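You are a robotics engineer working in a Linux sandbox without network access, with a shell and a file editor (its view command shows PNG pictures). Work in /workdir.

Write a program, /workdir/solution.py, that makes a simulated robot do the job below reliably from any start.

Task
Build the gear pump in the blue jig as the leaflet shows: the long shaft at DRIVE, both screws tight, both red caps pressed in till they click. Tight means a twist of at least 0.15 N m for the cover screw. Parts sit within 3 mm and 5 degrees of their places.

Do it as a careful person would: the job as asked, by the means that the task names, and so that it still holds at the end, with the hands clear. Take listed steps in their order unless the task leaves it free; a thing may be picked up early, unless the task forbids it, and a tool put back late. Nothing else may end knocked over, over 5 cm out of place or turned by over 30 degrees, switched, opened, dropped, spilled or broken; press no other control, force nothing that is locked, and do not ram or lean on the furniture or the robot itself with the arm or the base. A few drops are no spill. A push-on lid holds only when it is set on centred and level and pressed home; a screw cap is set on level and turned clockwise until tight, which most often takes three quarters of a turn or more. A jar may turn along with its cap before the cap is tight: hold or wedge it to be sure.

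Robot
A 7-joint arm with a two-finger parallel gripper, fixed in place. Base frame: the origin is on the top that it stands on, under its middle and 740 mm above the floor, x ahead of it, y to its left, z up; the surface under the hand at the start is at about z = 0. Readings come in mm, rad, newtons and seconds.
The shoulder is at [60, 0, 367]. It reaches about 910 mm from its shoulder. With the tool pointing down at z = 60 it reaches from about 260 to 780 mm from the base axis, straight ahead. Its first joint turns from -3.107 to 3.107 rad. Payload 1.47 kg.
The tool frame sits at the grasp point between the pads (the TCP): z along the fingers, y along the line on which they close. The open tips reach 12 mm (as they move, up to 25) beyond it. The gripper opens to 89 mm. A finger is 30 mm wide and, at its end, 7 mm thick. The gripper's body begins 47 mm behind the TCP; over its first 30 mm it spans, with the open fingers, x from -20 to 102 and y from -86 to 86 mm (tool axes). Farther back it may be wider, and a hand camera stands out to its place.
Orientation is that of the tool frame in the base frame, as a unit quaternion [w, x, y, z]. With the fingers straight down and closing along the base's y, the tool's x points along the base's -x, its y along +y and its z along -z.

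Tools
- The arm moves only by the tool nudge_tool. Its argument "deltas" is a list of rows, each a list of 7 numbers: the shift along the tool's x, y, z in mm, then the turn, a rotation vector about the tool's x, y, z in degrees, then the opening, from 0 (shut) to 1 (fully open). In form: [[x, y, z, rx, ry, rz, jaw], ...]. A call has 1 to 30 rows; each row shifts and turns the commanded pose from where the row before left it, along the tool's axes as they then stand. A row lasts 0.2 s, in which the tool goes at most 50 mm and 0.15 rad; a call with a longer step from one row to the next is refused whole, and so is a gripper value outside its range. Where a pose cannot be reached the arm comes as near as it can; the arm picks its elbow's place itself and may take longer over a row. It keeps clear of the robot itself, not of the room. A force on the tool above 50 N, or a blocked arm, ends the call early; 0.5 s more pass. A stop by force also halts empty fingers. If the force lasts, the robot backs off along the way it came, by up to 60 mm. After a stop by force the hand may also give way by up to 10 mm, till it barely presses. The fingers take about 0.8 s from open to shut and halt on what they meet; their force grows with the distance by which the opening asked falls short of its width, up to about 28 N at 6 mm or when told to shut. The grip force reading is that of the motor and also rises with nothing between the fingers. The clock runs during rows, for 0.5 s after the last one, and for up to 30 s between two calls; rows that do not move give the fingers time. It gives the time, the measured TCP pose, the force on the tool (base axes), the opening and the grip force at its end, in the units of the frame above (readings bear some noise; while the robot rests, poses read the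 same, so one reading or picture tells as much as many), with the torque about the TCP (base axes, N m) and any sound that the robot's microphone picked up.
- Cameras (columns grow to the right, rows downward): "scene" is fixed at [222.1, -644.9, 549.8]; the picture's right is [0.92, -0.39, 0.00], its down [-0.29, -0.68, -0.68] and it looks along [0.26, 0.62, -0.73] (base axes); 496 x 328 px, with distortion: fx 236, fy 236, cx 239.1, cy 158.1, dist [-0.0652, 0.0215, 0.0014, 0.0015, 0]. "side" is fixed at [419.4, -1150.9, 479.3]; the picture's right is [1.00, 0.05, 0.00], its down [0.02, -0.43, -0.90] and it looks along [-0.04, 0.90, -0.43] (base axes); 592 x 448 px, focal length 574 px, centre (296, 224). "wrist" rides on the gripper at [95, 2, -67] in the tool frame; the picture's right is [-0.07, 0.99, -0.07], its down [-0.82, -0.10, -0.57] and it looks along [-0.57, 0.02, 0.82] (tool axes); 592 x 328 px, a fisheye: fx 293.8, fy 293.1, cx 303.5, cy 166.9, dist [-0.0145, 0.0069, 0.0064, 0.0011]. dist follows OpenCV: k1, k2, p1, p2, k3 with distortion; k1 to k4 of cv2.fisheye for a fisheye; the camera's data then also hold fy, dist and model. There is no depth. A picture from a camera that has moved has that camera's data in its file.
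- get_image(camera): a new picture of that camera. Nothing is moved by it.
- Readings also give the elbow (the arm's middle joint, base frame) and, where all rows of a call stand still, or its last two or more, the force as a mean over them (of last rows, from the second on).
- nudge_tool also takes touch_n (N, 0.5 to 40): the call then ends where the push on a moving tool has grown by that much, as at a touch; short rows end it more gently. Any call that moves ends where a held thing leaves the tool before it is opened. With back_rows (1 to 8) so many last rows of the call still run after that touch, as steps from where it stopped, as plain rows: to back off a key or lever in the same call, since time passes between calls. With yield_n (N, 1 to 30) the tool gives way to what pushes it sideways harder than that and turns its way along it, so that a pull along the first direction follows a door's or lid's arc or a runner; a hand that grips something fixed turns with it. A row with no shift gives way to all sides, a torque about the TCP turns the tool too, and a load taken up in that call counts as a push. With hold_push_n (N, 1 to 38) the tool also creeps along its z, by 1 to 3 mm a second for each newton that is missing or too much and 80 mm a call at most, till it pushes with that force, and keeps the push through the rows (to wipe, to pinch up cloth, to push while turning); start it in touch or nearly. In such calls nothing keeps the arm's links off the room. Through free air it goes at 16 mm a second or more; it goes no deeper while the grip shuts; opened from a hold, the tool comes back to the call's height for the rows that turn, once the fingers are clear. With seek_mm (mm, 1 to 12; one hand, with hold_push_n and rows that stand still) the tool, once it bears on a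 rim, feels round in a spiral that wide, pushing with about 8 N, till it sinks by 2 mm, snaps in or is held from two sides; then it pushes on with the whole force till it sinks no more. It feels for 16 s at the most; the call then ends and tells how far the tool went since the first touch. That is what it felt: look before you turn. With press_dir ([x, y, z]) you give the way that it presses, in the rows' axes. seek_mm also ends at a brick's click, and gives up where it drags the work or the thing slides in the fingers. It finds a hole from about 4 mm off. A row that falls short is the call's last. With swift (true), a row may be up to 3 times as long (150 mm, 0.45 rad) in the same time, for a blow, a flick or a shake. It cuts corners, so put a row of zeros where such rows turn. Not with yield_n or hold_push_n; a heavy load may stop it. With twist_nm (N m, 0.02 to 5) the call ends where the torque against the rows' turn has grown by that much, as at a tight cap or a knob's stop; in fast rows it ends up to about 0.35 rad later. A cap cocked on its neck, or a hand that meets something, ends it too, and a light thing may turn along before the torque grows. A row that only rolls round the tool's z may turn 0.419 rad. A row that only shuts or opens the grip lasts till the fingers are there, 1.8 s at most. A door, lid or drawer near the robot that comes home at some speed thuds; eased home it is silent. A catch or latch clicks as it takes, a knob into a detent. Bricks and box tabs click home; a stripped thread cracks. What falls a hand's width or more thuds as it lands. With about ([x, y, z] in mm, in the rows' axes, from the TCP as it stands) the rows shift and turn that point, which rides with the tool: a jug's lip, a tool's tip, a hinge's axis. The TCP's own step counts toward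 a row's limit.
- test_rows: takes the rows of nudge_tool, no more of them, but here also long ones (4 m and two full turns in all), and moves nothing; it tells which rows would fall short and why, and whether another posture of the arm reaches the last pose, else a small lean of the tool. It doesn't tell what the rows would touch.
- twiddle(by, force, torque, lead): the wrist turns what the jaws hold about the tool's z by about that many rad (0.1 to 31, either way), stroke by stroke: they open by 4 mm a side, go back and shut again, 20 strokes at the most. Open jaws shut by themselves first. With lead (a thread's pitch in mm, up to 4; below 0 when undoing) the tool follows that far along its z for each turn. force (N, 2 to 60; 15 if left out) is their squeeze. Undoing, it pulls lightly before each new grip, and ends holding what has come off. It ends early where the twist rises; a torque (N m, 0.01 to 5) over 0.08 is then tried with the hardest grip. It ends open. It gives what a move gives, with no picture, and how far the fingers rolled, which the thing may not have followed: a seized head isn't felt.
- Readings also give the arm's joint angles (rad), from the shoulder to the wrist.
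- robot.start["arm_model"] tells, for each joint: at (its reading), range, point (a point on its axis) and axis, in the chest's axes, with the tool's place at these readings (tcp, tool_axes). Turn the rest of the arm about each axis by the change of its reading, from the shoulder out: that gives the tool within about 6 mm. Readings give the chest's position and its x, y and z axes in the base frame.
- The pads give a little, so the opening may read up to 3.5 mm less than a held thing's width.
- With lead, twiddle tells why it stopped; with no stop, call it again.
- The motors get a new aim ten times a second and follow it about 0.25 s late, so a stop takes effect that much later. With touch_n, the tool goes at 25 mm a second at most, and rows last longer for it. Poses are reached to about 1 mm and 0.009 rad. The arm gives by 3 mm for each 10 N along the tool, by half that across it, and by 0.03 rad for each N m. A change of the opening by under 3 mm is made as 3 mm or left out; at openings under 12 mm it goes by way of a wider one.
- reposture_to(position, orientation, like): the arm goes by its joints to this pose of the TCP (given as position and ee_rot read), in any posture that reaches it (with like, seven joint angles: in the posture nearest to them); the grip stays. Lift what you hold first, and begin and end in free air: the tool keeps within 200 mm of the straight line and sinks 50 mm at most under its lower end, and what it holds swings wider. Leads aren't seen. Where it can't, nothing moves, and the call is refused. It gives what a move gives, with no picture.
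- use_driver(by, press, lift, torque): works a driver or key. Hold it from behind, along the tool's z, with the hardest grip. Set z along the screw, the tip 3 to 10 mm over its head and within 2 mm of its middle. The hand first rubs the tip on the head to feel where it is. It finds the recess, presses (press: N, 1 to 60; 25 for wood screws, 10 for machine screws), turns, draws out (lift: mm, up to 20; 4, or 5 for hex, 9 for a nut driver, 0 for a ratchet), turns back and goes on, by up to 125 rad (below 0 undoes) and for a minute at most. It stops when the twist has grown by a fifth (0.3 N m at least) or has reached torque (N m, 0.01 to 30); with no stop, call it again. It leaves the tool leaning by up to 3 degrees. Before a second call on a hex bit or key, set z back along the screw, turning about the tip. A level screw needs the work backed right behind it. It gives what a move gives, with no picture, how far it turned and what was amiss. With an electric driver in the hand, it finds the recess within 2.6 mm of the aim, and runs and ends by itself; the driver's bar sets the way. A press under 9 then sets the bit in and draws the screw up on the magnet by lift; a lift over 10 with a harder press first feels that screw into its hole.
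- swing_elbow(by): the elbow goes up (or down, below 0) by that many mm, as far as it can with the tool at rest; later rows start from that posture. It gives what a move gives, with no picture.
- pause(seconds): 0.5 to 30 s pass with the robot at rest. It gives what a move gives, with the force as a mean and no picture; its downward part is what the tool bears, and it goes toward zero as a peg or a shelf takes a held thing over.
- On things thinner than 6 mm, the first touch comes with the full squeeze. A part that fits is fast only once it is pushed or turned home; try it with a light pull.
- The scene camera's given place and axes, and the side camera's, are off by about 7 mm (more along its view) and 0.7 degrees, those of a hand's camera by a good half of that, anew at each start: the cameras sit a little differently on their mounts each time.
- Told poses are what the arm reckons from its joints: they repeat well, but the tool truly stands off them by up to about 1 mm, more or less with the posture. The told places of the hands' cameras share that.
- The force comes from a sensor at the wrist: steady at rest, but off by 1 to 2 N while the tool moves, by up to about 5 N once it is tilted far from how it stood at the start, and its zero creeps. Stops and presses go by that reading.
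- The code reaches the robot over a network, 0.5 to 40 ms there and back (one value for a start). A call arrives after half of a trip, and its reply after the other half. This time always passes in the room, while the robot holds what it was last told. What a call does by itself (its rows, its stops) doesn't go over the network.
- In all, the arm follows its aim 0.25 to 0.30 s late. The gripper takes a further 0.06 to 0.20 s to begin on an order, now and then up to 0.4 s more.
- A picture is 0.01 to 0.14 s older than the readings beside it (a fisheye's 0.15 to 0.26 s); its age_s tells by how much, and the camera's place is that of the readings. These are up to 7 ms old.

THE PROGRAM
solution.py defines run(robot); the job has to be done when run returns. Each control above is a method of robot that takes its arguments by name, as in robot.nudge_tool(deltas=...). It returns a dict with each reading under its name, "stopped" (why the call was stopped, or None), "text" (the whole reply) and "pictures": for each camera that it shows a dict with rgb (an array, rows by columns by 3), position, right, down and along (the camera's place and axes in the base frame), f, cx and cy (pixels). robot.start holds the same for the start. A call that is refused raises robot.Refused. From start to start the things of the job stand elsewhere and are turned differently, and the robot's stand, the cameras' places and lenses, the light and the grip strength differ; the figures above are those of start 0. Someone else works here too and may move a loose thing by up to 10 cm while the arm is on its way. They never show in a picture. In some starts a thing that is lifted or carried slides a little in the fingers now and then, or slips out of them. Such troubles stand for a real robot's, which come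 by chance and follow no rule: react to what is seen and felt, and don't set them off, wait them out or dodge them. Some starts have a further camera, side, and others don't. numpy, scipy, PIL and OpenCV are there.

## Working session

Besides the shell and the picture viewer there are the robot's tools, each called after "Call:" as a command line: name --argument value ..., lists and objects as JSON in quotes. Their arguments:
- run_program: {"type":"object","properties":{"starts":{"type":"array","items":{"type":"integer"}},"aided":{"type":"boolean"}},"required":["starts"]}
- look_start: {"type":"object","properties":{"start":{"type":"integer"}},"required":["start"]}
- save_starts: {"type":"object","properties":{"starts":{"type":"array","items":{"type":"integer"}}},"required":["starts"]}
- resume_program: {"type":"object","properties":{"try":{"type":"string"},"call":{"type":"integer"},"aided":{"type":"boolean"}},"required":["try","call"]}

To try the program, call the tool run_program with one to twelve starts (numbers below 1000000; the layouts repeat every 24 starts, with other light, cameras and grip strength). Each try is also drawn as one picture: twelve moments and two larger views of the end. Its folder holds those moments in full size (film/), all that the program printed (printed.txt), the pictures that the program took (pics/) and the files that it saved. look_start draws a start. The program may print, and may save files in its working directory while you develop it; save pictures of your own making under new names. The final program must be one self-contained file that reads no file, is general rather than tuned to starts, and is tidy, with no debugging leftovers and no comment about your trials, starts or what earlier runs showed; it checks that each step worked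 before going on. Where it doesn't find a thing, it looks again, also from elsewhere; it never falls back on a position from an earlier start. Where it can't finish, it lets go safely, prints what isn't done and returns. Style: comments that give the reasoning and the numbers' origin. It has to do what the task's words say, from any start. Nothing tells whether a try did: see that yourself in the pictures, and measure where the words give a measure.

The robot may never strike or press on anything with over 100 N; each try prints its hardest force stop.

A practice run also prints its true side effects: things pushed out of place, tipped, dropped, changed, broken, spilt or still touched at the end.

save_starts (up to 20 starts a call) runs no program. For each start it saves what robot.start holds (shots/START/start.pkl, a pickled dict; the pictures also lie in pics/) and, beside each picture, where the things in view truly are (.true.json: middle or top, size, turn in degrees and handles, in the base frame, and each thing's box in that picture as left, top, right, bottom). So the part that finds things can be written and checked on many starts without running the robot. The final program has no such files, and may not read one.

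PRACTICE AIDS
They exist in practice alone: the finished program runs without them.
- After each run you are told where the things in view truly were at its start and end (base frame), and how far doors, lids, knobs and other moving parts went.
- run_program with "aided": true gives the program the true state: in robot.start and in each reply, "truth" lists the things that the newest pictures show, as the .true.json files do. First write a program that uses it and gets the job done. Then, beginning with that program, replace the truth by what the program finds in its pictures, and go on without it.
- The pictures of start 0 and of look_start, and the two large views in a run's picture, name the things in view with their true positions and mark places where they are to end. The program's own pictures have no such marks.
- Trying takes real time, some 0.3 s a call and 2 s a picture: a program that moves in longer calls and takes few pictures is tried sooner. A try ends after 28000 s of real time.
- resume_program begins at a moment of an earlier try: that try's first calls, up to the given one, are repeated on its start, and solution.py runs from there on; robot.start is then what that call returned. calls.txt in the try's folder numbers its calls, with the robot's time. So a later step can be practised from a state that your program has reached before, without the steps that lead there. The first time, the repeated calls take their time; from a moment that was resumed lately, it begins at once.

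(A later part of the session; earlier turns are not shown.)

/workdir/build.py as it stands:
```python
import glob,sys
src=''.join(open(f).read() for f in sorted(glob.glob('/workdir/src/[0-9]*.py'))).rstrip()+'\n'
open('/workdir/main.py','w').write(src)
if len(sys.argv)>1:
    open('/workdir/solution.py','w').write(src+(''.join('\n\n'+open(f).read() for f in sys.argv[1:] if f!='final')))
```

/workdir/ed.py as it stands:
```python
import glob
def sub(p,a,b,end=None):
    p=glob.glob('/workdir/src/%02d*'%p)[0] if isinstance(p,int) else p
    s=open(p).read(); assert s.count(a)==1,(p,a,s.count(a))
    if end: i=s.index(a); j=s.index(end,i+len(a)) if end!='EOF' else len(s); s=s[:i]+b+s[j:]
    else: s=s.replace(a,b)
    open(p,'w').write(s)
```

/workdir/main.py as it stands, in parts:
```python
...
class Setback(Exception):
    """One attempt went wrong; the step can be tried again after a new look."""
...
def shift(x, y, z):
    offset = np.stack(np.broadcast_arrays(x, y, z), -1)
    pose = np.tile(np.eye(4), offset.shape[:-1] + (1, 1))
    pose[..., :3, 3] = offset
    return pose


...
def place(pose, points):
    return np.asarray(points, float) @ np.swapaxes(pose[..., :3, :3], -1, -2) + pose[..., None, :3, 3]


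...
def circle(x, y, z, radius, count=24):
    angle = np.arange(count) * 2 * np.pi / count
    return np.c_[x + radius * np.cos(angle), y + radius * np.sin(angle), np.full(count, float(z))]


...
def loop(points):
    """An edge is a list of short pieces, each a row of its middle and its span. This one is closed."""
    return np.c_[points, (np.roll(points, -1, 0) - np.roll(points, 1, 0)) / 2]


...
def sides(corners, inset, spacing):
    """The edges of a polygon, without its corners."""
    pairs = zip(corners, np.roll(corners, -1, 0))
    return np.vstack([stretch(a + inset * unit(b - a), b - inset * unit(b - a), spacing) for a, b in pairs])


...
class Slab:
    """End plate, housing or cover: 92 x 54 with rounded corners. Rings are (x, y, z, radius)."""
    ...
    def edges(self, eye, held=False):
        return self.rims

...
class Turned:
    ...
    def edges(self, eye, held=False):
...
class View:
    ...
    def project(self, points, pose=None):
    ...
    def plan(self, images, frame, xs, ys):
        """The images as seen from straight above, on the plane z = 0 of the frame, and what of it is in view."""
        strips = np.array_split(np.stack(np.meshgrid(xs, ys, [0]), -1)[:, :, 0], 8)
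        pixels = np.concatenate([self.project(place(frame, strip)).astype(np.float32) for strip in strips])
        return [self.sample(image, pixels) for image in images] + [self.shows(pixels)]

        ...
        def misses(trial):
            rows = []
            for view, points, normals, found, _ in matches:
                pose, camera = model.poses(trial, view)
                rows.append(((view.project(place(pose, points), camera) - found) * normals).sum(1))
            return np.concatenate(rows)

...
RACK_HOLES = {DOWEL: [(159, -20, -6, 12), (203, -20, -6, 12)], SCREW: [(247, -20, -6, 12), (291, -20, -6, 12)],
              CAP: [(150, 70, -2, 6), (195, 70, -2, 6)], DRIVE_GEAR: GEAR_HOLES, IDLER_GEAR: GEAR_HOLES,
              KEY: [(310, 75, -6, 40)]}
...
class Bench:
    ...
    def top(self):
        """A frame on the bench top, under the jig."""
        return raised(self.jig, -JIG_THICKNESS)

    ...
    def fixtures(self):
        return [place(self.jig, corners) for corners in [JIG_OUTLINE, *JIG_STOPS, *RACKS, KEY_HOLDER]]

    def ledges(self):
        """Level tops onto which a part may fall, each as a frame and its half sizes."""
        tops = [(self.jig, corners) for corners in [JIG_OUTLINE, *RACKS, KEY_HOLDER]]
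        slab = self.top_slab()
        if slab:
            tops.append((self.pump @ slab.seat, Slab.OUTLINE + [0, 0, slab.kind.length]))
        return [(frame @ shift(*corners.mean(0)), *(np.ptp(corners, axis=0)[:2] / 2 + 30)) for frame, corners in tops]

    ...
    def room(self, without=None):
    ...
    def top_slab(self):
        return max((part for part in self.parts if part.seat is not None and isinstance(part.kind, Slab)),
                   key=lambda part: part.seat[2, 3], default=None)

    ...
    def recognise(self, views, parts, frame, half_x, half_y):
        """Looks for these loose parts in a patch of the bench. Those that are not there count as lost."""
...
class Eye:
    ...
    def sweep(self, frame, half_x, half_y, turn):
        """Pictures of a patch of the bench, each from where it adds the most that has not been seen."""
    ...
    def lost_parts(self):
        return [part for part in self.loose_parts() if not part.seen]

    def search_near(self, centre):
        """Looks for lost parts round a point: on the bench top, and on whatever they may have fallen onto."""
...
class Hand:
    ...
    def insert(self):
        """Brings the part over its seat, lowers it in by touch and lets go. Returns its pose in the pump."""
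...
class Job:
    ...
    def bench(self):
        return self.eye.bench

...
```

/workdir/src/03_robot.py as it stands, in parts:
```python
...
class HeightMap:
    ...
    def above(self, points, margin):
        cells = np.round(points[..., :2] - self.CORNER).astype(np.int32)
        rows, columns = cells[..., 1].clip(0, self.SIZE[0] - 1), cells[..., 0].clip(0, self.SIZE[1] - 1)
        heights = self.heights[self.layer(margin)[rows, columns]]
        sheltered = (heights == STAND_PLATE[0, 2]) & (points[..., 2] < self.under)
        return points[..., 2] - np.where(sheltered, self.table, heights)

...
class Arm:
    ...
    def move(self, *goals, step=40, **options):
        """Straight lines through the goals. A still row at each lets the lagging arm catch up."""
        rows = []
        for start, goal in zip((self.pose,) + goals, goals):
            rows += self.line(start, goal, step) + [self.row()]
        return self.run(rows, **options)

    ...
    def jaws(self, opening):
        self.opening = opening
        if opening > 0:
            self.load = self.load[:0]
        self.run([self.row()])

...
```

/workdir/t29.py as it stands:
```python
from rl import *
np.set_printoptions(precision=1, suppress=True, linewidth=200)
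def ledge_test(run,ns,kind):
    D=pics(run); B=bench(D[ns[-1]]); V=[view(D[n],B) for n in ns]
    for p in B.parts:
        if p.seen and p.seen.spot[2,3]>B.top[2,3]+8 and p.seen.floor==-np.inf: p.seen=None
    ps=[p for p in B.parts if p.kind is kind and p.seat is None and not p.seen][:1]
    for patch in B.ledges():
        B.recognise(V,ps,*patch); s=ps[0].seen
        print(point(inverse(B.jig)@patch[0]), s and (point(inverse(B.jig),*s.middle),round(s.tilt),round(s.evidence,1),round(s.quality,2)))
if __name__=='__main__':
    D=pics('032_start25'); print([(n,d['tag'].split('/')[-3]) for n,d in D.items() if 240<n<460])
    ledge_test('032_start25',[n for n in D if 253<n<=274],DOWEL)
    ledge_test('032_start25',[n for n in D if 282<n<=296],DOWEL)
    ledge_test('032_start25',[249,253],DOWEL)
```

View /workdir/v/a.png

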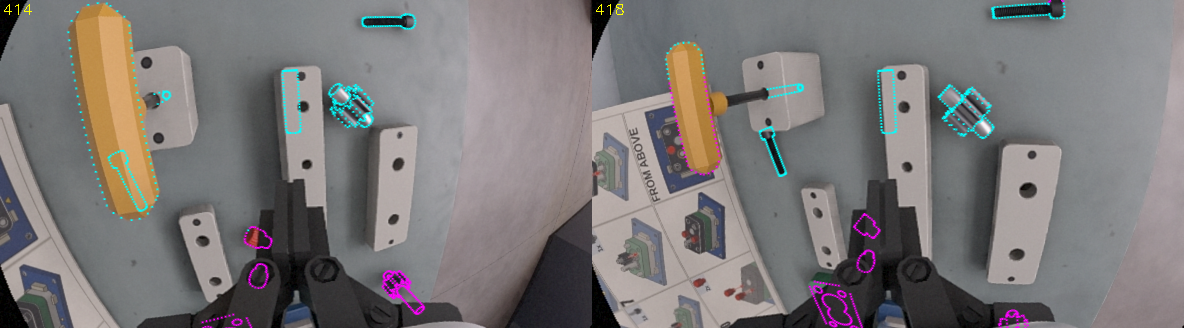

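```bash
cd /workdir && cat > /tmp/e1.py <<'EOF'
import sys; sys.path.insert(0,'/workdir')
from ed import sub
sub(4,'''    def copy(self):
''','''    def strike_out(self, edges):
        """Blanks a narrow band along these edges."""
        ends = self.project(edges[:, None, :3] + [[-0.5], [0.5]] * edges[:, None, 3:])
        cv2.polylines(self.clear, list(np.round(ends[(np.abs(ends) < 1000).all((1, 2))]).astype(np.int32)), False, 0, 4)

    def copy(self):
''')
sub(6,'''    def holes(self, kind):
''','''    def ledge_edges(self):
        """The rims of those tops, at their top and at their foot."""
        rims = [sides(corners * [1, 1, 0] + [0, 0, height], 0, 5) for corners in self.fixtures()
                for height in (corners[0, 2] - 0.5, self.top[2, 3])]
        slab = self.top_slab()
        if slab:
            pose, marks = self.pump @ slab.seat, slab.kind.rims
            rims += [np.c_[place(pose, marks[:, :3]), marks[:, 3:] @ pose[:3, :3].T]]
            rims += [sides(place(pose, Slab.OUTLINE + [0, 0, height]), 0, 5) for height in (0, slab.kind.length)]
        return np.vstack(rims)

    def holes(self, kind):
''')
sub(6,'''        views, rest = ([view.copy() for view in views] for _ in range(2))
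''','''        views = [view.copy() for view in views]
        for view in views if frame[2, 3] > self.top[2, 3] + 1 else []:
            view.strike_out(self.ledge_edges())     # a bright corner looks much like a dowel
        rest = [view.copy() for view in views]
''')
sub(6,'''    def sightings(self, kind, views, plan):''','''    def recognise_on_ledges(self, views, part):
        found, where = [], part.where
        for patch in self.ledges():
            self.recognise(views, [part], *patch)
            found += filter(None, [part.seen])
        part.seen = max(found, key=lambda seen: seen.evidence, default=None)
        part.where = part.seen.middle if part.seen else where

    def sightings(self, kind, views, plan):''')
sub(6,'''        free = self.room().above(place(plan.frame, np.stack([x, y, 0 * x + 1], -1)), 2) > 0
''','''        free = np.abs(self.room().above(place(plan.frame, np.stack([x, y, 0 * x], -1)), 2)) < 1
''')
sub(7,'''        for patch in [(frame, half, half)] + bench.ledges() if views else []:
            bench.recognise(views, self.lost_parts(), *patch)
        for part in self.lost_parts():
            if part.where is not None and np.linalg.norm((part.where - centre)[:2]) < 60:
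                part.where = None
''','''        bench.recognise(views, self.lost_parts(), frame, half, half)
        for part in self.lost_parts():
            if part.where is not None and np.linalg.norm((part.where - centre)[:2]) < 60:
                part.where = None
                bench.recognise_on_ledges(views, part)
''')
sub(7,'''    def search_near(self, centre):''','''    def search_near(self, centre, views):''')
sub(7,"        views = self.sweep(frame, half, half, 0)\n","        views = views + self.sweep(frame, half, half, 0)\n")
sub(7,"self.search_near(centre)","self.search_near(centre, views)")
sub(7,'''            level = target.seen.spot[2, 3] if target.seen and target.seen.floor == -np.inf else bench.top[2, 3]
            bench.recognise(views, near, shift(*centre[:2], level), 100, 100)
''','''            levels = defaultdict(list)
            for part in near:
                levels[round(part.seen.spot[2, 3] - bench.top[2, 3]) if part.seen and part.seen.floor == -np.inf else 0].append(part)
            for level, group in levels.items():
                bench.recognise(views, group, shift(*centre[:2], bench.top[2, 3] + level), 100, 100)
''')
EOF
python3 /tmp/e1.py && python3 build.py && python3 t29.py
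```

```text
[(245, 'look'), (249, 'close_views'), (253, 'close_views'), (257, 'sweep'), (261, 'sweep'), (265, 'sweep'), (270, 'sweep'), (274, 'sweep'), (278, 'close_views'), (282, 'close_views'), (286, 'sweep'), (289, 'sweep'), (292, 'sweep'), (296, 'sweep'), (305, 'advance'), (410, 'look'), (414, 'close_views'), (418, 'close_views'), (424, 'take'), (429, 'close_views'), (433, 'close_views'), (436, 'sweep'), (439, 'sweep'), (443, 'sweep'), (447, 'take'), (455, 'close_views'), (459, 'close_views')]
[ 0. -0.  0.] None
[225. -20.  12.] (array([158.1, -19.7,  15. ]), 0, np.float64(3.2), np.float64(0.56))
[ 200. -110.    8.] None
[172.5  70.    6. ] None
[310.  75.  40.] None
[-0.4 -1.2 18. ] None
[ 0. -0.  0.] None
[225. -20.  12.] (array([246.7, -19.9,  33. ]), 0, np.float64(1.5), np.float64(0.43))
[ 200. -110.    8.] None
[172.5  70.    6. ] None
[310.  75.  40.] None
[-0.4 -1.2 18. ] None
[ 0. -0.  0.] None
[225. -20.  12.] None
[ 200. -110.    8.] None
[172.5  70.    6. ] None
[310.  75.  40.] None
[-0.4 -1.2 18. ] (array([-35.3, -14.9,  23. ]), 90, np.float64(2.3), np.float64(0.49))
```

```bash
cd /workdir && cat > /tmp/e1.py <<'EOF'
import sys; sys.path.insert(0,'/workdir')
from ed import sub
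sub(6,'''        """The rims of those tops, at their top and at their foot."""
''','''        """The outlines of those things, and of the holes in them."""
''')
sub(6,'''        slab = self.top_slab()
        if slab:
            pose, marks''','''        rims += [loop(place(self.jig, circle(x, y, top, kind.sections[0, 2] + 0.5, 12)))
                 for kind, holes in RACK_HOLES.items() for x, y, _, top in holes]
        slab = self.top_slab()
        if slab:
            pose, marks''')
sub(6,'''        self.key = self.parts[-1]
''','''        self.key = self.parts[-1]
        self.misses = []        # sightings at which the jaws shut on nothing
''')
sub(6,'''        return [seen for seen in found if seen.evidence > 1.3
''','''        return [seen for seen in found if seen.evidence > 1.3
                and sum(miss.kind is kind and np.linalg.norm(miss.middle - seen.middle) < 4 for miss in self.misses) < 2
''')
sub(9,'''            arm.jaws(move.opening)
            raise Setback(f"the jaws''','''            arm.jaws(move.opening)
            if width < 1:
                bench.misses.append(part.seen)
            raise Setback(f"the jaws''')
EOF
python3 /tmp/e1.py && python3 build.py dev/log.py && timeout 500 ./par t19.py 0 8 032_start32 032_start25
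```

```text
0 5s 
032_start32 19s cap T90[192  45] a-14 LPS
8 22s cap T90[115  51] a-26 LPS
032_start25 8s dowel lost
```

Call:
run_program --starts '[14,15,17,19,20,22,23,45,25,32]' --aided true

```text
start 14: the program ran to its end; ended at 1447 s after 958 calls; force stops 0; side effects: none; picture: runs/039_start14/film.png
truly, at the start (base frame, mm): pump end plate middle [200.0, -213.0, 1.0], turned -129.0 degrees; pump housing middle [213.0, -371.0, 1.0], turned 142.0 degrees; drive gear middle [375.0, -541.0, 26.0], turned 116.0 degrees; idler gear middle [363.0, -681.0, 13.0], turned 129.0 degrees; pump cover middle [61.0, -288.0, 0.0], turned 131.0 degrees; bearing bush middle [300.0, -471.0, -1.0], turned 178.0 degrees; pump dowel middle [392.0, -486.0, 17.0], turned -51.0 degrees; bearing bush middle [420.0, -302.0, -1.0], turned 102.0 degrees; pump dowel middle [419.0, -520.0, 17.0], turned -51.0 degrees; cover screw middle [419.0, -578.0, -3.0], turned -174.0 degrees; cover screw middle [564.0, -649.0, -3.0], turned -4.0 degrees; port cap middle [479.0, -379.0, 0.0], turned -162.0 degrees; port cap middle [435.0, -470.0, 0.0], turned 49.0 degrees; leaflet middle [551.0, -167.0, 124.0], turned -34.0 degrees
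truly, at the end (base frame, mm): pump end plate middle [307.0, -349.0, 11.0], turned -52.0 degrees; pump housing middle [307.0, -349.0, 29.0], turned 129.0 degrees; drive gear middle [299.0, -339.0, 42.0], turned 143.0 degrees; idler gear middle [315.0, -359.0, 29.0], turned -11.0 degrees; pump cover middle [307.0, -349.0, 46.0], turned -52.0 degrees; pump dowel middle [274.0, -333.0, 27.0], turned -61.0 degrees; bearing bush middle [299.0, -339.0, 13.0], turned 86.0 degrees; pump dowel middle [340.0, -365.0, 27.0], turned -52.0 degrees; cover screw middle [315.0, -385.0, 38.0], turned -164.0 degrees; cover screw middle [299.0, -313.0, 38.0], turned 22.0 degrees; port cap middle [294.0, -360.0, 56.0], turned -142.0 degrees; port cap middle [321.0, -338.0, 56.0], turned -16.0 degrees; leaflet middle [551.0, -167.0, 124.0], turned -34.0 degrees; yellow hex key middle [560.0, -544.0, 54.0], turned -51.0 degrees
[956] The pump is built.

start 15: the program ran to its end; ended at 1539 s after 1009 calls; force stops 0; side effects: none; picture: runs/039_start15/film.png
truly, at the start (base frame, mm): pump end plate middle [259.0, -130.0, 1.0], turned 86.0 degrees; pump housing middle [185.0, -270.0, 1.0], turned -30.0 degrees; drive gear middle [248.0, -490.0, 26.0], turned -99.0 degrees; idler gear middle [356.0, -589.0, 13.0], turned -166.0 degrees; pump cover middle [402.0, -271.0, 1.0], turned 149.0 degrees; bearing bush middle [211.0, -431.0, -1.0], turned 68.0 degrees; pump dowel middle [419.0, -441.0, 17.0], turned -42.0 degrees; bearing bush middle [250.0, -349.0, -1.0], turned -73.0 degrees; pump dowel middle [452.0, -470.0, 17.0], turned -42.0 degrees; cover screw middle [425.0, -618.0, -3.0], turned 180.0 degrees; cover screw middle [593.0, -610.0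, -3.0], turned 0.0 degrees; port cap middle [419.0, -364.0, 0.0], turned -49.0 degrees; port cap middle [295.0, -424.0, 0.0], turned -40.0 degrees; leaflet middle [554.0, -94.0, 125.0], turned -55.0 degrees; yellow hex key middle [595.0, -471.0, 54.0], turned -42.0 degrees
truly, at the end (base frame, mm): pump end plate middle [315.0, -319.0, 11.0], turned 137.0 degrees; pump housing middle [314.0, -319.0, 29.0], turned -43.0 degrees; drive gear middle [305.0, -310.0, 42.0], turned -38.0 degrees; idler gear middle [323.0, -327.0, 29.0], turned -138.0 degrees; pump cover middle [314.0, -318.0, 47.0], turned -43.0 degrees; bearing bush middle [324.0, -327.0, 14.0], turned 85.0 degrees; pump dowel middle [279.0, -308.0, 28.0], turned -40.0 degrees; bearing bush middle [305.0, -310.0, 13.0], turned 6.0 degrees; pump dowel middle [349.0, -329.0, 27.0], turned -41.0 degrees; cover screw middle [328.0, -353.0, 38.0], turned -121.0 degrees; cover screw middle [301.0, -285.0, 38.0], turned 78.0 degrees; port cap middle [326.0, -306.0, 57.0], turned -73.0 degrees; port cap middle [302.0, -331.0, 56.0], turned -133.0 degrees; leaflet middle [554.0, -94.0, 125.0], turned -55.0 degrees; yellow hex key middle [594.0, -471.0, 54.0], turned -42.0 degrees
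[1007] The pump is built.

start 17: the program ran to its end; ended at 910 s after 665 calls; force stops 0; side effects: op idler on the floor; picture: runs/039_start17/film.png
truly, at the start (base frame, mm): pump end plate middle [359.0, -396.0, 2.0], turned -75.0 degrees; pump housing middle [434.0, -157.0, 2.0], turned -46.0 degrees; drive gear middle [455.0, -533.0, 26.0], turned -38.0 degrees; idler gear middle [558.0, -617.0, 13.0], turned 94.0 degrees; pump cover middle [591.0, -248.0, 1.0], turned 159.0 degrees; bearing bush middle [447.0, -363.0, 0.0], turned 8.0 degrees; pump dowel middle [576.0, -403.0, 18.0], turned -39.0 degrees; bearing bush middle [204.0, -134.0, 0.0], turned -9.0 degrees; pump dowel middle [610.0, -431.0, 18.0], turned -39.0 degrees; cover screw middle [594.0, -491.0, -2.0], turned 19.0 degrees; cover screw middle [479.0, -495.0, -2.0], turned -159.0 degrees; port cap middle [470.0, -428.0, 1.0], turned -124.0 degrees; port cap middle [660.0, -356.0, 11.0], turned -39.0 degrees; leaflet middle [602.0, 8.0, 125.0], turned -42.0 degrees
truly, at the end (base frame, mm): pump end plate middle [465.0, -288.0, 12.0], turned -39.0 degrees; pump housing middle [465.0, -288.0, 30.0], turned -39.0 degrees; drive gear middle [455.0, -280.0, 42.0], turned 5.0 degrees; idler gear middle [-113.0, -1534.0, -733.0], turned -143.0 degrees; pump cover middle [591.0, -248.0, 1.0], turned 159.0 degrees; bearing bush middle [455.0, -280.0, 14.0], turned 14.0 degrees; pump dowel middle [429.0, -279.0, 28.0], turned -40.0 degrees; bearing bush middle [474.0, -296.0, 14.0], turned -11.0 degrees; pump dowel middle [500.0, -296.0, 28.0], turned -28.0 degrees; cover screw middle [594.0, -491.0, -2.0], turned 19.0 degrees; cover screw middle [479.0,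 -495.0, -2.0], turned -159.0 degrees; port cap middle [470.0, -428.0, 1.0], turned -124.0 degrees; port cap middle [660.0, -356.0, 11.0], turned -39.0 degrees; yellow hex key middle [753.0, -424.0, 55.0], turned -39.0 degrees
[154] bush: the arm cannot reach the pose
[162] bush: the arm cannot reach the pose
[207] bush: it stands 13.0 mm proud
[222] bush: it stands 11.5 mm proud
[663] Stopped: no idler gear was found. Not done: idler gear, cover, screw, screw, cap, cap.

start 19: the program ran to its end; ended at 1343 s after 894 calls; force stops 0; side effects: none; picture: runs/039_start19/film.png
truly, at the start (base frame, mm): pump end plate middle [303.0, -196.0, 8.0], turned 176.0 degrees; pump housing middle [178.0, -380.0, 8.0], turned -136.0 degrees; drive gear middle [215.0, -527.0, 33.0], turned -77.0 degrees; idler gear middle [402.0, -615.0, 20.0], turned -45.0 degrees; pump cover middle [118.0, -256.0, 8.0], turned 75.0 degrees; bearing bush middle [226.0, -458.0, 6.0], turned 9.0 degrees; pump dowel middle [340.0, -424.0, 24.0], turned -49.0 degrees; bearing bush middle [36.0, -312.0, 6.0], turned 77.0 degrees; pump dowel middle [368.0, -457.0, 24.0], turned -49.0 degrees; cover screw middle [332.0, -493.0, 4.0], turned -99.0 degrees; cover screw middle [407.0, -552.0, 4.0], turned -140.0 degrees; port cap middle [419.0, -241.0, 7.0], turned 115.0 degrees; port cap middle [366.0, -409.0, 7.0], turned 169.0 degrees
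truly, at the end (base frame, mm): pump end plate middle [251.0, -290.0, 18.0], turned 131.0 degrees; pump housing middle [251.0, -290.0, 36.0], turned -49.0 degrees; drive gear middle [243.0, -281.0, 49.0], turned -18.0 degrees; idler gear middle [259.0, -300.0, 36.0], turned -28.0 degrees; pump cover middle [251.0, -291.0, 54.0], turned -49.0 degrees; bearing bush middle [259.0, -299.0, 20.0], turned 9.0 degrees; pump dowel middle [217.0, -276.0, 34.0], turned -48.0 degrees; bearing bush middle [242.0, -280.0, 20.0], turned 112.0 degrees; pump dowel middle [284.0, -305.0, 34.0], turned -40.0 degrees; cover screw middle [260.0, -326.0, 45.0], turned -162.0 degrees; cover screw middle [241.0, -255.0, 45.0], turned 116.0 degrees; port cap middle [238.0, -302.0, 63.0], turned -134.0 degrees; port cap middle [264.0, -279.0, 63.0], turned -42.0 degrees; leaflet middle [443.0, -65.0, 132.0], turned -48.0 degrees; yellow hex key middle [511.0, -476.0, 61.0], turned -49.0 degrees
[892] The pump is built.

start 20: the program ran to its end; ended at 1248 s after 843 calls; force stops 0; side effects: none; picture: runs/039_start20/film.png
truly, at the start (base frame, mm): pump end plate middle [202.0, -384.0, 4.0], turned 51.0 degrees; pump housing middle [126.0, -323.0, 4.0], turned 65.0 degrees; drive gear middle [331.0, -400.0, 28.0], turned -94.0 degrees; idler gear middle [412.0, -591.0, 15.0], turned 22.0 degrees; pump cover middle [373.0, -177.0, 3.0], turned -33.0 degrees; bearing bush middle [391.0, -358.0, 2.0], turned -164.0 degrees; pump dowel middle [437.0, -406.0, 20.0], turned -41.0 degrees; bearing bush middle [245.0, -114.0, 2.0], turned 90.0 degrees; pump dowel middle [470.0, -435.0, 20.0], turned -41.0 degrees; cover screw middle [573.0, -313.0, 0.0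], turned 16.0 degrees; cover screw middle [537.0, -492.0, 23.0], turned -41.0 degrees; port cap middle [442.0, -234.0, 3.0], turned -118.0 degrees; port cap middle [504.0, -238.0, 3.0], turned 32.0 degrees
truly, at the end (base frame, mm): pump end plate middle [329.0, -287.0, 14.0], turned 139.0 degrees; pump housing middle [329.0, -286.0, 32.0], turned 139.0 degrees; drive gear middle [320.0, -278.0, 44.0], turned -49.0 degrees; idler gear middle [338.0, -295.0, 31.0], turned 57.0 degrees; pump cover middle [329.0, -286.0, 49.0], turned -41.0 degrees; bearing bush middle [320.0, -278.0, 16.0], turned -173.0 degrees; pump dowel middle [294.0, -277.0, 30.0], turned -42.0 degrees; bearing bush middle [338.0, -295.0, 16.0], turned 40.0 degrees; pump dowel middle [364.0, -296.0, 30.0], turned -38.0 degrees; cover screw middle [315.0, -253.0, 41.0], turned 147.0 degrees; cover screw middle [343.0, -321.0, 41.0], turned -58.0 degrees; port cap middle [317.0, -299.0, 59.0], turned -129.0 degrees; port cap middle [340.0, -273.0, 59.0], turned -12.0 degrees; leaflet middle [557.0, -58.0, 127.0], turned -49.0 degrees; yellow hex key middle [614.0, -433.0, 57.0], turned -40.0 degrees
[841] The pump is built.

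start 22: the program ran to its end; ended at 1831 s after 1193 calls; force stops 0; side effects: none; picture: runs/039_start22/film.png
truly, at the start (base frame, mm): pump end plate middle [204.0, -271.0, 7.0], turned 89.0 degrees; pump housing middle [351.0, -101.0, 7.0], turned -140.0 degrees; drive gear middle [242.0, -367.0, 32.0], turned 74.0 degrees; idler gear middle [312.0, -476.0, 19.0], turned -56.0 degrees; pump cover middle [243.0, -80.0, 6.0], turned -143.0 degrees; bearing bush middle [369.0, -342.0, 5.0], turned 106.0 degrees; pump dowel middle [417.0, -378.0, 23.0], turned -51.0 degrees; bearing bush middle [383.0, -202.0, 5.0], turned -122.0 degrees; pump dowel middle [445.0, -412.0, 23.0], turned -51.0 degrees; cover screw middle [499.0, -431.0, 3.0], turned -106.0 degrees; cover screw middle [350.0, -550.0, 3.0], turned -95.0 degrees; port cap middle [407.0, -334.0, 6.0], turned 89.0 degrees; port cap middle [461.0, -216.0, 6.0], turned 155.0 degrees; leaflet middle [605.0, -76.0, 130.0], turned -57.0 degrees
truly, at the end (base frame, mm): pump end plate middle [332.0, -242.0, 17.0], turned 129.0 degrees; pump housing middle [332.0, -242.0, 35.0], turned 130.0 degrees; drive gear middle [323.0, -232.0, 48.0], turned 116.0 degrees; idler gear middle [340.0, -251.0, 35.0], turned 19.0 degrees; pump cover middle [331.0, -241.0, 52.0], turned -50.0 degrees; bearing bush middle [340.0, -252.0, 19.0], turned 127.0 degrees; pump dowel middle [298.0, -227.0, 33.0], turned -40.0 degrees; bearing bush middle [324.0, -232.0, 19.0], turned 156.0 degrees; pump dowel middle [365.0, -257.0, 33.0], turned -39.0 degrees; cover screw middle [323.0, -206.0, 44.0], turned 51.0 degrees; cover screw middle [340.0, -277.0, 44.0], turned -132.0 degrees; port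 cap middle [345.0, -230.0, 62.0], turned 101.0 degrees; port cap middle [318.0, -253.0, 62.0], turned -149.0 degrees; leaflet middle [605.0, -76.0, 130.0], turned -57.0 degrees; yellow hex key middle [587.0, -434.0, 60.0], turned -51.0 degrees
[96] end plate: the part slipped out of the fingers
[116] end plate: the part slipped out of the fingers
[451] idler gear: it does not seem to be where it was
  return _methods._mean(a, axis=axis, dtype=dtype,
  ret = um.true_divide(
solution.py:786: RuntimeWarning: invalid value encountered in cast
  self.materials = {name: np.round(255 * image).astype(np.uint8) for name, image in maps.items()}
[725] tightening the screws: the part slipped out of the fingers
[825] tightening the screws: the key has slid in the fingers and is taken anew
[1010] tightening the screws: the key has slid in the fingers and is taken anew
[1191] The pump is built.

start 23: the program ran to its end; ended at 1633 s after 1116 calls; force stops 0; side effects: none; picture: runs/039_start23/film.png
truly, at the start (base frame, mm): pump end plate middle [401.0, -167.0, 3.0], turned 169.0 degrees; pump housing middle [240.0, -203.0, 3.0], turned 161.0 degrees; drive gear middle [323.0, -493.0, 28.0], turned 175.0 degrees; idler gear middle [430.0, -547.0, 15.0], turned 83.0 degrees; pump cover middle [276.0, -401.0, 3.0], turned 171.0 degrees; bearing bush middle [332.0, -331.0, 1.0], turned -159.0 degrees; pump dowel middle [464.0, -385.0, 19.0], turned -43.0 degrees; bearing bush middle [560.0, -273.0, 1.0], turned 100.0 degrees; pump dowel middle [497.0, -415.0, 19.0], turned -43.0 degrees; cover screw middle [517.0, -570.0, -1.0], turned -142.0 degrees; cover screw middle [479.0, -612.0, -1.0], turned -58.0 degrees; port cap middle [499.0, -235.0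, 2.0], turned -37.0 degrees; port cap middle [510.0, -350.0, 2.0], turned -79.0 degrees; leaflet middle [555.0, -45.0, 127.0], turned -49.0 degrees; yellow hex key middle [640.0, -417.0, 56.0], turned -43.0 degrees
truly, at the end (base frame, mm): pump end plate middle [361.0, -262.0, 13.0], turned 137.0 degrees; pump housing middle [360.0, -262.0, 31.0], turned 138.0 degrees; drive gear middle [351.0, -253.0, 44.0], turned -137.0 degrees; idler gear middle [370.0, -270.0, 31.0], turned 106.0 degrees; pump cover middle [360.0, -261.0, 49.0], turned -42.0 degrees; bearing bush middle [352.0, -253.0, 15.0], turned -84.0 degrees; pump dowel middle [325.0, -251.0, 30.0], turned -42.0 degrees; bearing bush middle [370.0, -270.0, 15.0], turned 87.0 degrees; pump dowel middle [396.0, -272.0, 30.0], turned -31.0 degrees; cover screw middle [374.0, -296.0, 40.0], turned -173.0 degrees; cover screw middle [347.0, -228.0, 40.0], turned 63.0 degrees; port cap middle [372.0, -248.0, 59.0], turned 48.0 degrees; port cap middle [348.0, -274.0, 58.0], turned 75.0 degrees; leaflet middle [566.0, -36.0, 127.0], turned -48.0 degrees; yellow hex key middle [640.0, -417.0, 56.0], turned -43.0 degrees
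[763] tightening the screws: the key has slid in the fingers and is taken anew
[909] cap: it does not seem to be where it was
[957] cap: the fingers met something on their way down
  return _methods._mean(a, axis=axis, dtype=dtype,
  ret = um.true_divide(
solution.py:786: RuntimeWarning: invalid value encountered in cast
  self.materials = {name: np.round(255 * image).astype(np.uint8) for name, image in maps.items()}
[1028] cap: the fingers met something on their way down
[1114] The pump is built.

start 45: the program ran to its end; ended at 1639 s after 1094 calls; force stops 0; side effects: none; picture: runs/039_start45/film.png
truly, at the start (base frame, mm): pump end plate middle [191.0, -442.0, 8.0], turned 71.0 degrees; pump housing middle [288.0, -209.0, 8.0], turned -152.0 degrees; drive gear middle [270.0, -517.0, 33.0], turned 149.0 degrees; idler gear middle [453.0, -568.0, 20.0], turned 175.0 degrees; pump cover middle [114.0, -357.0, 8.0], turned 108.0 degrees; bearing bush middle [416.0, -341.0, 6.0], turned 8.0 degrees; pump dowel middle [406.0, -470.0, 24.0], turned -41.0 degrees; bearing bush middle [338.0, -307.0, 6.0], turned -125.0 degrees; pump dowel middle [439.0, -499.0, 24.0], turned -41.0 degrees; cover screw middle [545.0, -399.0, 4.0], turned 63.0 degrees; cover screw middle [503.0, -586.0, 4.0], turned -103.0 degrees; port cap middle [355.0, -261.0, 7.0], turned -35.0 degrees; port cap middle [514.0, -320.0, 7.0], turned 113.0 degrees; leaflet middle [516.0, -97.0, 132.0], turned -31.0 degrees; yellow hex key middle [582.0, -497.0, 61.0], turned -41.0 degrees
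truly, at the end (base frame, mm): pump end plate middle [299.0, -350.0, 18.0], turned 138.0 degrees; pump housing middle [299.0, -350.0, 36.0], turned 138.0 degrees; drive gear middle [289.0, -342.0, 49.0], turned -165.0 degrees; idler gear middle [308.0, -359.0, 36.0], turned -153.0 degrees; pump cover middle [299.0, -350.0, 54.0], turned -42.0 degrees; bearing bush middle [308.0, -359.0, 21.0], turned -5.0 degrees; pump dowel middle [263.0, -340.0, 34.0], turned -47.0 degrees; bearing bush middle [289.0, -342.0, 21.0], turned -46.0 degrees; pump dowel middle [334.0, -360.0, 34.0], turned -33.0 degrees; cover screw middle [313.0, -384.0, 45.0], turned -154.0 degrees; cover screw middle [285.0, -317.0, 45.0], turned -18.0 degrees; port cap middle [287.0, -363.0, 63.0], turned -142.0 degrees; port cap middle [310.0, -337.0, 63.0], turned 9.0 degrees; leaflet middle [516.0, -97.0, 132.0], turned -31.0 degrees; yellow hex key middle [583.0, -497.0, 61.0], turned -41.0 degrees
[94] end plate: the part slipped out of the fingers
[441] cover: the part slipped out of the fingers
[801] tightening the screws: the key has slid in the fingers and is taken anew
[871] tightening the screws: the key has slid in the fingers and is taken anew
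[1092] The pump is built.

start 25: the program ran to its end; ended at 1807 s after 1247 calls; force stops 0; side effects: none; picture: runs/039_start25/film.png
truly, at the start (base frame, mm): pump end plate middle [433.0, -114.0, 1.0], turned 156.0 degrees; pump housing middle [525.0, 79.0, 1.0], turned -176.0 degrees; drive gear middle [541.0, -123.0, 26.0], turned -73.0 degrees; idler gear middle [756.0, -62.0, 7.0], turned -44.0 degrees; pump cover middle [367.0, 58.0, 1.0], turned 82.0 degrees; bearing bush middle [343.0, -97.0, -1.0], turned 104.0 degrees; pump dowel middle [628.0, -18.0, 17.0], turned 0.0 degrees; bearing bush middle [344.0, -51.0, -1.0], turned 93.0 degrees; pump dowel middle [672.0, -18.0, 17.0], turned 0.0 degrees; cover screw middle [721.0, 118.0, -3.0], turned -98.0 degrees; cover screw middle [827.0, -106.0, -3.0], turned 22.0 degrees; port cap middle [609.0, 31.0, 0.0], turned -22.0 degrees; port cap middle [650.0, 25.0, 0.0], turned -131.0 degrees; yellow hex key middle [779.0, 76.0, 54.0], turned 0.0 degrees; leaflet middle [583.0, 289.0, 125.0], turned 3.0 degrees
truly, at the end (base frame, mm): pump end plate middle [469.0, 2.0, 11.0], turned 180.0 degrees; pump housing middle [469.0, 2.0, 29.0], turned 180.0 degrees; drive gear middle [456.0, 2.0, 42.0], turned -29.0 degrees; idler gear middle [481.0, 2.0, 29.0], turned 11.0 degrees; pump cover middle [468.0, 2.0, 47.0], turned 0.0 degrees; bearing bush middle [481.0, 2.0, 14.0], turned -97.0 degrees; pump dowel middle [436.0, -14.0, 27.0], turned -2.0 degrees; bearing bush middle [456.0, 2.0, 13.0], turned 106.0 degrees; pump dowel middle [502.0, 18.0, 28.0], turned 4.0 degrees; cover screw middle [436.0, 18.0, 38.0], turned -48.0 degrees; cover screw middle [502.0,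 -15.0, 38.0], turned -38.0 degrees; port cap middle [609.0, 31.0, 0.0], turned -22.0 degrees; port cap middle [468.0, 19.0, 57.0], turned 6.0 degrees; yellow hex key middle [780.0, 76.0, 54.0], turned 0.0 degrees; leaflet middle [583.0, 289.0, 125.0], turned 3.0 degrees
[177] bush: the part slipped out of the fingers
[532] screw: the part slipped out of the fingers
[867] tightening the screws: the key has slid in the fingers and is taken anew
[1109] cap: the fingers met something on their way down
[1123] cap: the fingers met something on their way down
[1139] cap: the fingers met something on their way down
[1155] cap: the fingers met something on their way down
[1171] cap: the fingers met something on their way down
[1185] cap: the fingers met something on their way down
[1200] cap: the fingers met something on their way down
[1214] cap: the fingers met something on their way down
[1230] cap: the fingers met something on their way down
[1245] cap: the fingers met something on their way down
[1245] Stopped: cap: no success in 10 attempts. Not done: cap.

start 32: the program ran to its end; ended at 1393 s after 945 calls; force stops 1, the hardest at 50 N; side effects: none; picture: runs/039_start32/film.png
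truly, at the start (base frame, mm): pump end plate middle [222.0, -197.0, -1.0], turned -44.0 degrees; pump housing middle [276.0, -376.0, -1.0], turned 88.0 degrees; drive gear middle [303.0, -505.0, 24.0], turned 34.0 degrees; idler gear middle [439.0, -597.0, 11.0], turned 116.0 degrees; pump cover middle [311.0, -122.0, -1.0], turned -60.0 degrees; bearing bush middle [105.0, -250.0, -3.0], turned 117.0 degrees; pump dowel middle [436.0, -401.0, 15.0], turned -47.0 degrees; bearing bush middle [328.0, 29.0, -3.0], turned -42.0 degrees; pump dowel middle [466.0, -434.0, 15.0], turned -47.0 degrees; cover screw middle [352.0, -578.0, -5.0], turned -154.0 degrees; cover screw middle [506.0, -597.0, -5.0], turned 131.0 degrees; port cap middle [458.0, -319.0, -2.0], turned 118.0 degrees; port cap middle [506.0, -381.0, -2.0], turned 118.0 degrees
truly, at the end (base frame, mm): pump end plate middle [343.0, -271.0, 9.0], turned -48.0 degrees; pump housing middle [342.0, -270.0, 27.0], turned 132.0 degrees; drive gear middle [334.0, -261.0, 40.0], turned 81.0 degrees; idler gear middle [351.0, -280.0, 27.0], turned 165.0 degrees; pump cover middle [342.0, -270.0, 45.0], turned -48.0 degrees; bearing bush middle [334.0, -262.0, 11.0], turned 160.0 degrees; pump dowel middle [308.0, -257.0, 26.0], turned -39.0 degrees; bearing bush middle [351.0, -280.0, 11.0], turned -98.0 degrees; pump dowel middle [377.0, -284.0, 26.0], turned -38.0 degrees; cover screw middle [353.0, -306.0, 36.0], turned -133.0 degrees; cover screw middle [333.0, -235.0, 36.0], turned 93.0 degrees; port cap middle [329.0, -282.0, 55.0], turned -150.0 degrees; port cap middle [355.0, -258.0, 54.0], turned -42.0 degrees; leaflet middle [622.0, -125.0, 123.0], turned -65.0 degrees; yellow hex key middle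 [607.0, -449.0, 52.0], turned -47.0 degrees
[943] The pump is built.
```

```bash
cd /workdir && cp -r src v/src_bak4 && W=190 ./ev 039_start17 140 520 | grep -v "PUMP True\|views 0s $" | cut -c1-170 | head -60; grep -h "thud" runs/039_start17/log.txt | cut -c1-200
```

```text
 143 200.6 TAMP bush 0.5
 154 215.8 RECOGNISE 2 views 0s bush [-298.9 -44.1 -3.] T0 ev7.0
 154 215.8 MOVE bush 3s seat=(12.5, 0, 4) pick h159 l0 place h-174 l0 w18.0 open28.0 short8.5 [-0. 0. 18.] [12.6 -0.1 4.]
 154 215.8 PRINT bush: the arm cannot reach the pose
 162 234.5 RECOGNISE 2 views 0s bush [-298.9 -43.9 -3.] T0 ev7.0
 162 234.5 MOVE bush 3s seat=(12.5, 0, 4) pick h156 l0 place h-174 l0 w18.0 open28.0 short8.5 [-0. 0. 18.] [12.6 -0.1 4.]
 162 234.5 PRINT bush: the arm cannot reach the pose
 170 254.4 RECOGNISE 2 views 0s bush [-299.4 -44. -3.] T-0 ev6.9
 170 254.4 MOVE bush 2s seat=(12.5, 0, 4) pick h-132 l-0 place h-130 l0 w18.0 open28.0 short8.5 [-0. 0. 18.] [12.6 -0.1 4.]
 182 273.4 GRIP bush tip moved [-2.6 0.3 4.] rot [0. -0. 0.] q 0.79
 188 280.8 LOWERED bush calls 6 off [0.1 0.9 -0.9 0.3 0. 0.2]
 203 299.1 TAMP bush 13.0
 207 302.8 PRINT bush: it stands 13.0 mm proud
 218 318.3 TAMP bush 11.5
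 222 321.9 PRINT bush: it stands 11.5 mm proud
 234 339.6 TAMP bush 0.2
 246 352.7 RECOGNISE 2 views 0s dowel [158.6 -20.1 15.] T-0 ev2.7; dowel [202.9 -20. 15.] T-0 ev2.4
 246 352.7 MOVE dowel 0s seat=(-33, -16, 4) pick h180 l-0 place h180 l0 w10.0 open20.0 short-0.0 [-0. 0. 2.8] [-32.6 -16.4 4.]
 256 366.1 GRIP dowel tip moved [0. -0.1 1.1] rot [-0. -0. -0.] q 0.50
 267 378.8 LOWERED dowel calls 11 off [-0.4 0. -7. -0.3 -0.1 -0.3]
 278 393.2 TAMP dowel 0.2
 289 403.6 RECOGNISE 2 views 0s dowel [202.7 -20.1 15.] T-0 ev2.4
 289 403.6 MOVE dowel 0s seat=(33, 16, 4) pick h178 l-0 place h-172 l0 w10.0 open20.0 short-0.0 [-0. 0. 2.8] [33. 15.6 4.]
 301 418.8 GRIP dowel tip moved [0. 0. 0.] rot [0. 0. 0.] q 0.38
 312 431.6 LOWERED dowel calls 11 off [-0.6 0.8 -0.1 0. -0.7 -0.2]
 319 441.9 TAMP dowel 0.1
 331 455.5 RECOGNISE 2 views 0s housing [-106.7 82.2 -1.] T0 ev14.9
 331 455.5 MOVE housing 0s seat=(0, 0, 18) pick h173 l0 place h-180 l0 w54.0 open64.0 short-0.0 [-0. 0. 8.1] [-0.1 -0.4 18.]
 342 470.3 GRIP housing tip moved [0. 0. 0.] rot [-0. 0. 0.] q 0.61
 352 482.3 LOWERED housing calls 10 off [-1. 0.3 -0.2 0.1 -0. 0.3]
 360 494.0 TAMP housing 0.3
 371 505.9 RECOGNISE 2 views 3s drive gear [146.7 -197.2 23.8] T0 ev5.7; screw [141. -152.6 -4.2] T85 ev7.0
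 371 505.9 MOVE drive gear 0s seat=(-12.5, 0, 6) pick h163 l0 place h-150 l0 w12.0 open22.0 short-0.0 [-0. 0. -9.1] [-13.3 -0.9 6.]
 383 523.7 GRIP drive gear tip moved [0. 0. 0.] rot [-0. -0. -0.] q 0.43
 390 534.3 LOWERED drive gear calls 7 off [2.2 -1. -0.9 -0.2 -0. -0.6]
 398 547.3 TAMP drive gear 0.4
 409 558.1 RECOGNISE 2 views 2s idler gear [279.3 -197. 10.8] T-0 ev6.3
 409 558.1 MOVE none 0s
 424 588.5 RECOGNISE 2 views 1s idler gear LOST
 439 604.1 RECOGNISE 6 views 3s idler gear [386.7 -255.8 4.3] T90 ev1.4
 447 616.1 RECOGNISE 2 views 2s idler gear LOST
 460 630.8 RECOGNISE 5 views 2s idler gear LOST
 460 630.8 RECOGNISE 5 views 0s idler gear LOST
 460 630.8 RECOGNISE 5 views 0s idler gear LOST
 460 630.8 RECOGNISE 5 views 1s idler gear LOST
 460 630.8 RECOGNISE 5 views 0s idler gear LOST
 460 630.8 RECOGNISE 5 views 0s idler gear LOST
 460 630.8 RECOGNISE 5 views 0s idler gear LOST
 467 640.5 RECOGNISE 2 views 1s idler gear LOST; screw [228.3 -77.4 -4.2] T86 ev4.6
 478 652.1 RECOGNISE 5 views 1s idler gear LOST
 478 652.1 RECOGNISE 5 views 0s idler gear LOST
 478 652.1 RECOGNISE 5 views 0s idler gear LOST
 478 652.1 RECOGNISE 5 views 2s idler gear LOST
 478 652.1 RECOGNISE 5 views 3s idler gear LOST
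 478 652.1 RECOGNISE 5 views 0s idler gear LOST
 478 652.1 RECOGNISE 5 views 0s idler gear LOST
 486 666.5 RECOGNISE 2 views 1s idler gear LOST; screw [141. -151.9 -4.2] T85 ev6.8
 498 678.7 RECOGNISE 5 views 1s idler gear LOST
 498 678.7 RECOGNISE 5 views 0s idler gear LOST
 498 678.7 RECOGNISE 5 views 0s idler gear LOST
 414  576.9    fit/advance/rake/feel/move [ 196.3 -212.5   17.5] F [0.4 0.1 0.5] T 0.08 0.06 -0.05 w 0.0  heard: thud, thud, thud
```

```bash
cd /workdir && W=200 ./lg 039_start25 1100 1124 | sed 's/fit\///; s/advance\///; s/stopped in row [0-9]*: the force on the tool changed.*/TOUCH/' | grep -v "close_views"; grep -B3 "passed its limit" runs/039_start32/log.txt | sed -E 's/  +/ /g' | cut -c1-160
```

```text
1102 1614.5 RECOGNISE 2 views 0s cap [139.6 29.5 -2.] T90 ev4.1
1102 1614.5 MOVE cap 0s seat=(0, -17.4, 44) pick h-21 l-1 place h-100 l-91 w16.0 open21.0 short0.7 top in tool [-4. 0. 21.1] [-0.9 -17.7 45.3]
1103 1617.9 take/hover/travel/cross [127.5 34.6 44.2] F [-0.1 0.1 1.] T -0.01 -0.02 -0.01 w 0.0 
1104 1618.9 take/hover/travel [126.4 34.3 44.3] F [0. -0.1 0.8] T 0.02 0.00 -0.02 w 20.9 
1105 1619.8 take/settle [127.5 34.4 44.2] F [-0.2 -0.1 0.7] T 0.04 -0.04 -0.02 w 20.9 
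1106 1620.7 take/settle [126.5 34.2 44.1] F [-0.2 0. 0.7] T 0.01 -0.04 -0.01 w 20.9 
1108 1621.5 take/check_still_there/picture PIC
1109 1623.3 take/feel [127.1 35.5 22.7] F [-0.7 0.1 1.3] T 0.02 -0.06 0.00 w 20.9 TOUCH
1109 1623.3 PRINT cap: the fingers met something on their way down
1118 1635.8 RECOGNISE 2 views 1s cap [139.4 29.3 -2.] T90 ev4.2
1118 1635.8 MOVE cap 0s seat=(0, -17.4, 44) pick h-22 l-1 place h-100 l-91 w16.0 open21.0 short0.7 top in tool [-4. 0. 21.1] [-0.9 -17.7 45.3]
1119 1639.4 take/hover/travel/cross [127.1 34.5 44.2] F [0. 0. 0.4] T 0.01 -0.03 -0.02 w 0.0 
1120 1640.4 take/hover/travel [126.6 34.3 43.8] F [-0.3 -0.1 0.4] T 0.03 -0.05 -0.03 w 20.9 
1122 1641.1 take/check_still_there/picture PIC
1123 1643.0 take/feel [126.6 34.9 23.] F [-0.5 0. 1.6] T 0.01 -0.02 0.00 w 20.9 TOUCH
1123 1643.0 PRINT cap: the fingers met something on their way down
 227 326.0 fit/secure/tamp/press/ease [12.7 -1. 49.9] F [ 0.9 -0.2 15. ] T 0.07 0.01 0.00 w 0.0 
 228 327.2 fit/secure/tamp/press/ease [12.5 -0.8 47.2] F [ 1.4 -2.4 16.3] T 0.01 0.00 0.02 w 0.0 
 229 328.3 fit/secure/tamp/press/ease [12.5 -0.7 44.7] F [ 2.2 -2. 15.9] T 0.02 -0.03 0.01 w 0.0 
 230 329.5 fit/secure/tamp/press/ease [12. -0.9 42.3] F [-0.3 -0.2 1.2] T 0.06 0.05 0.00 w 0.0 stopped in row 3: the force on the tool passed its limit at 50 N 
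```

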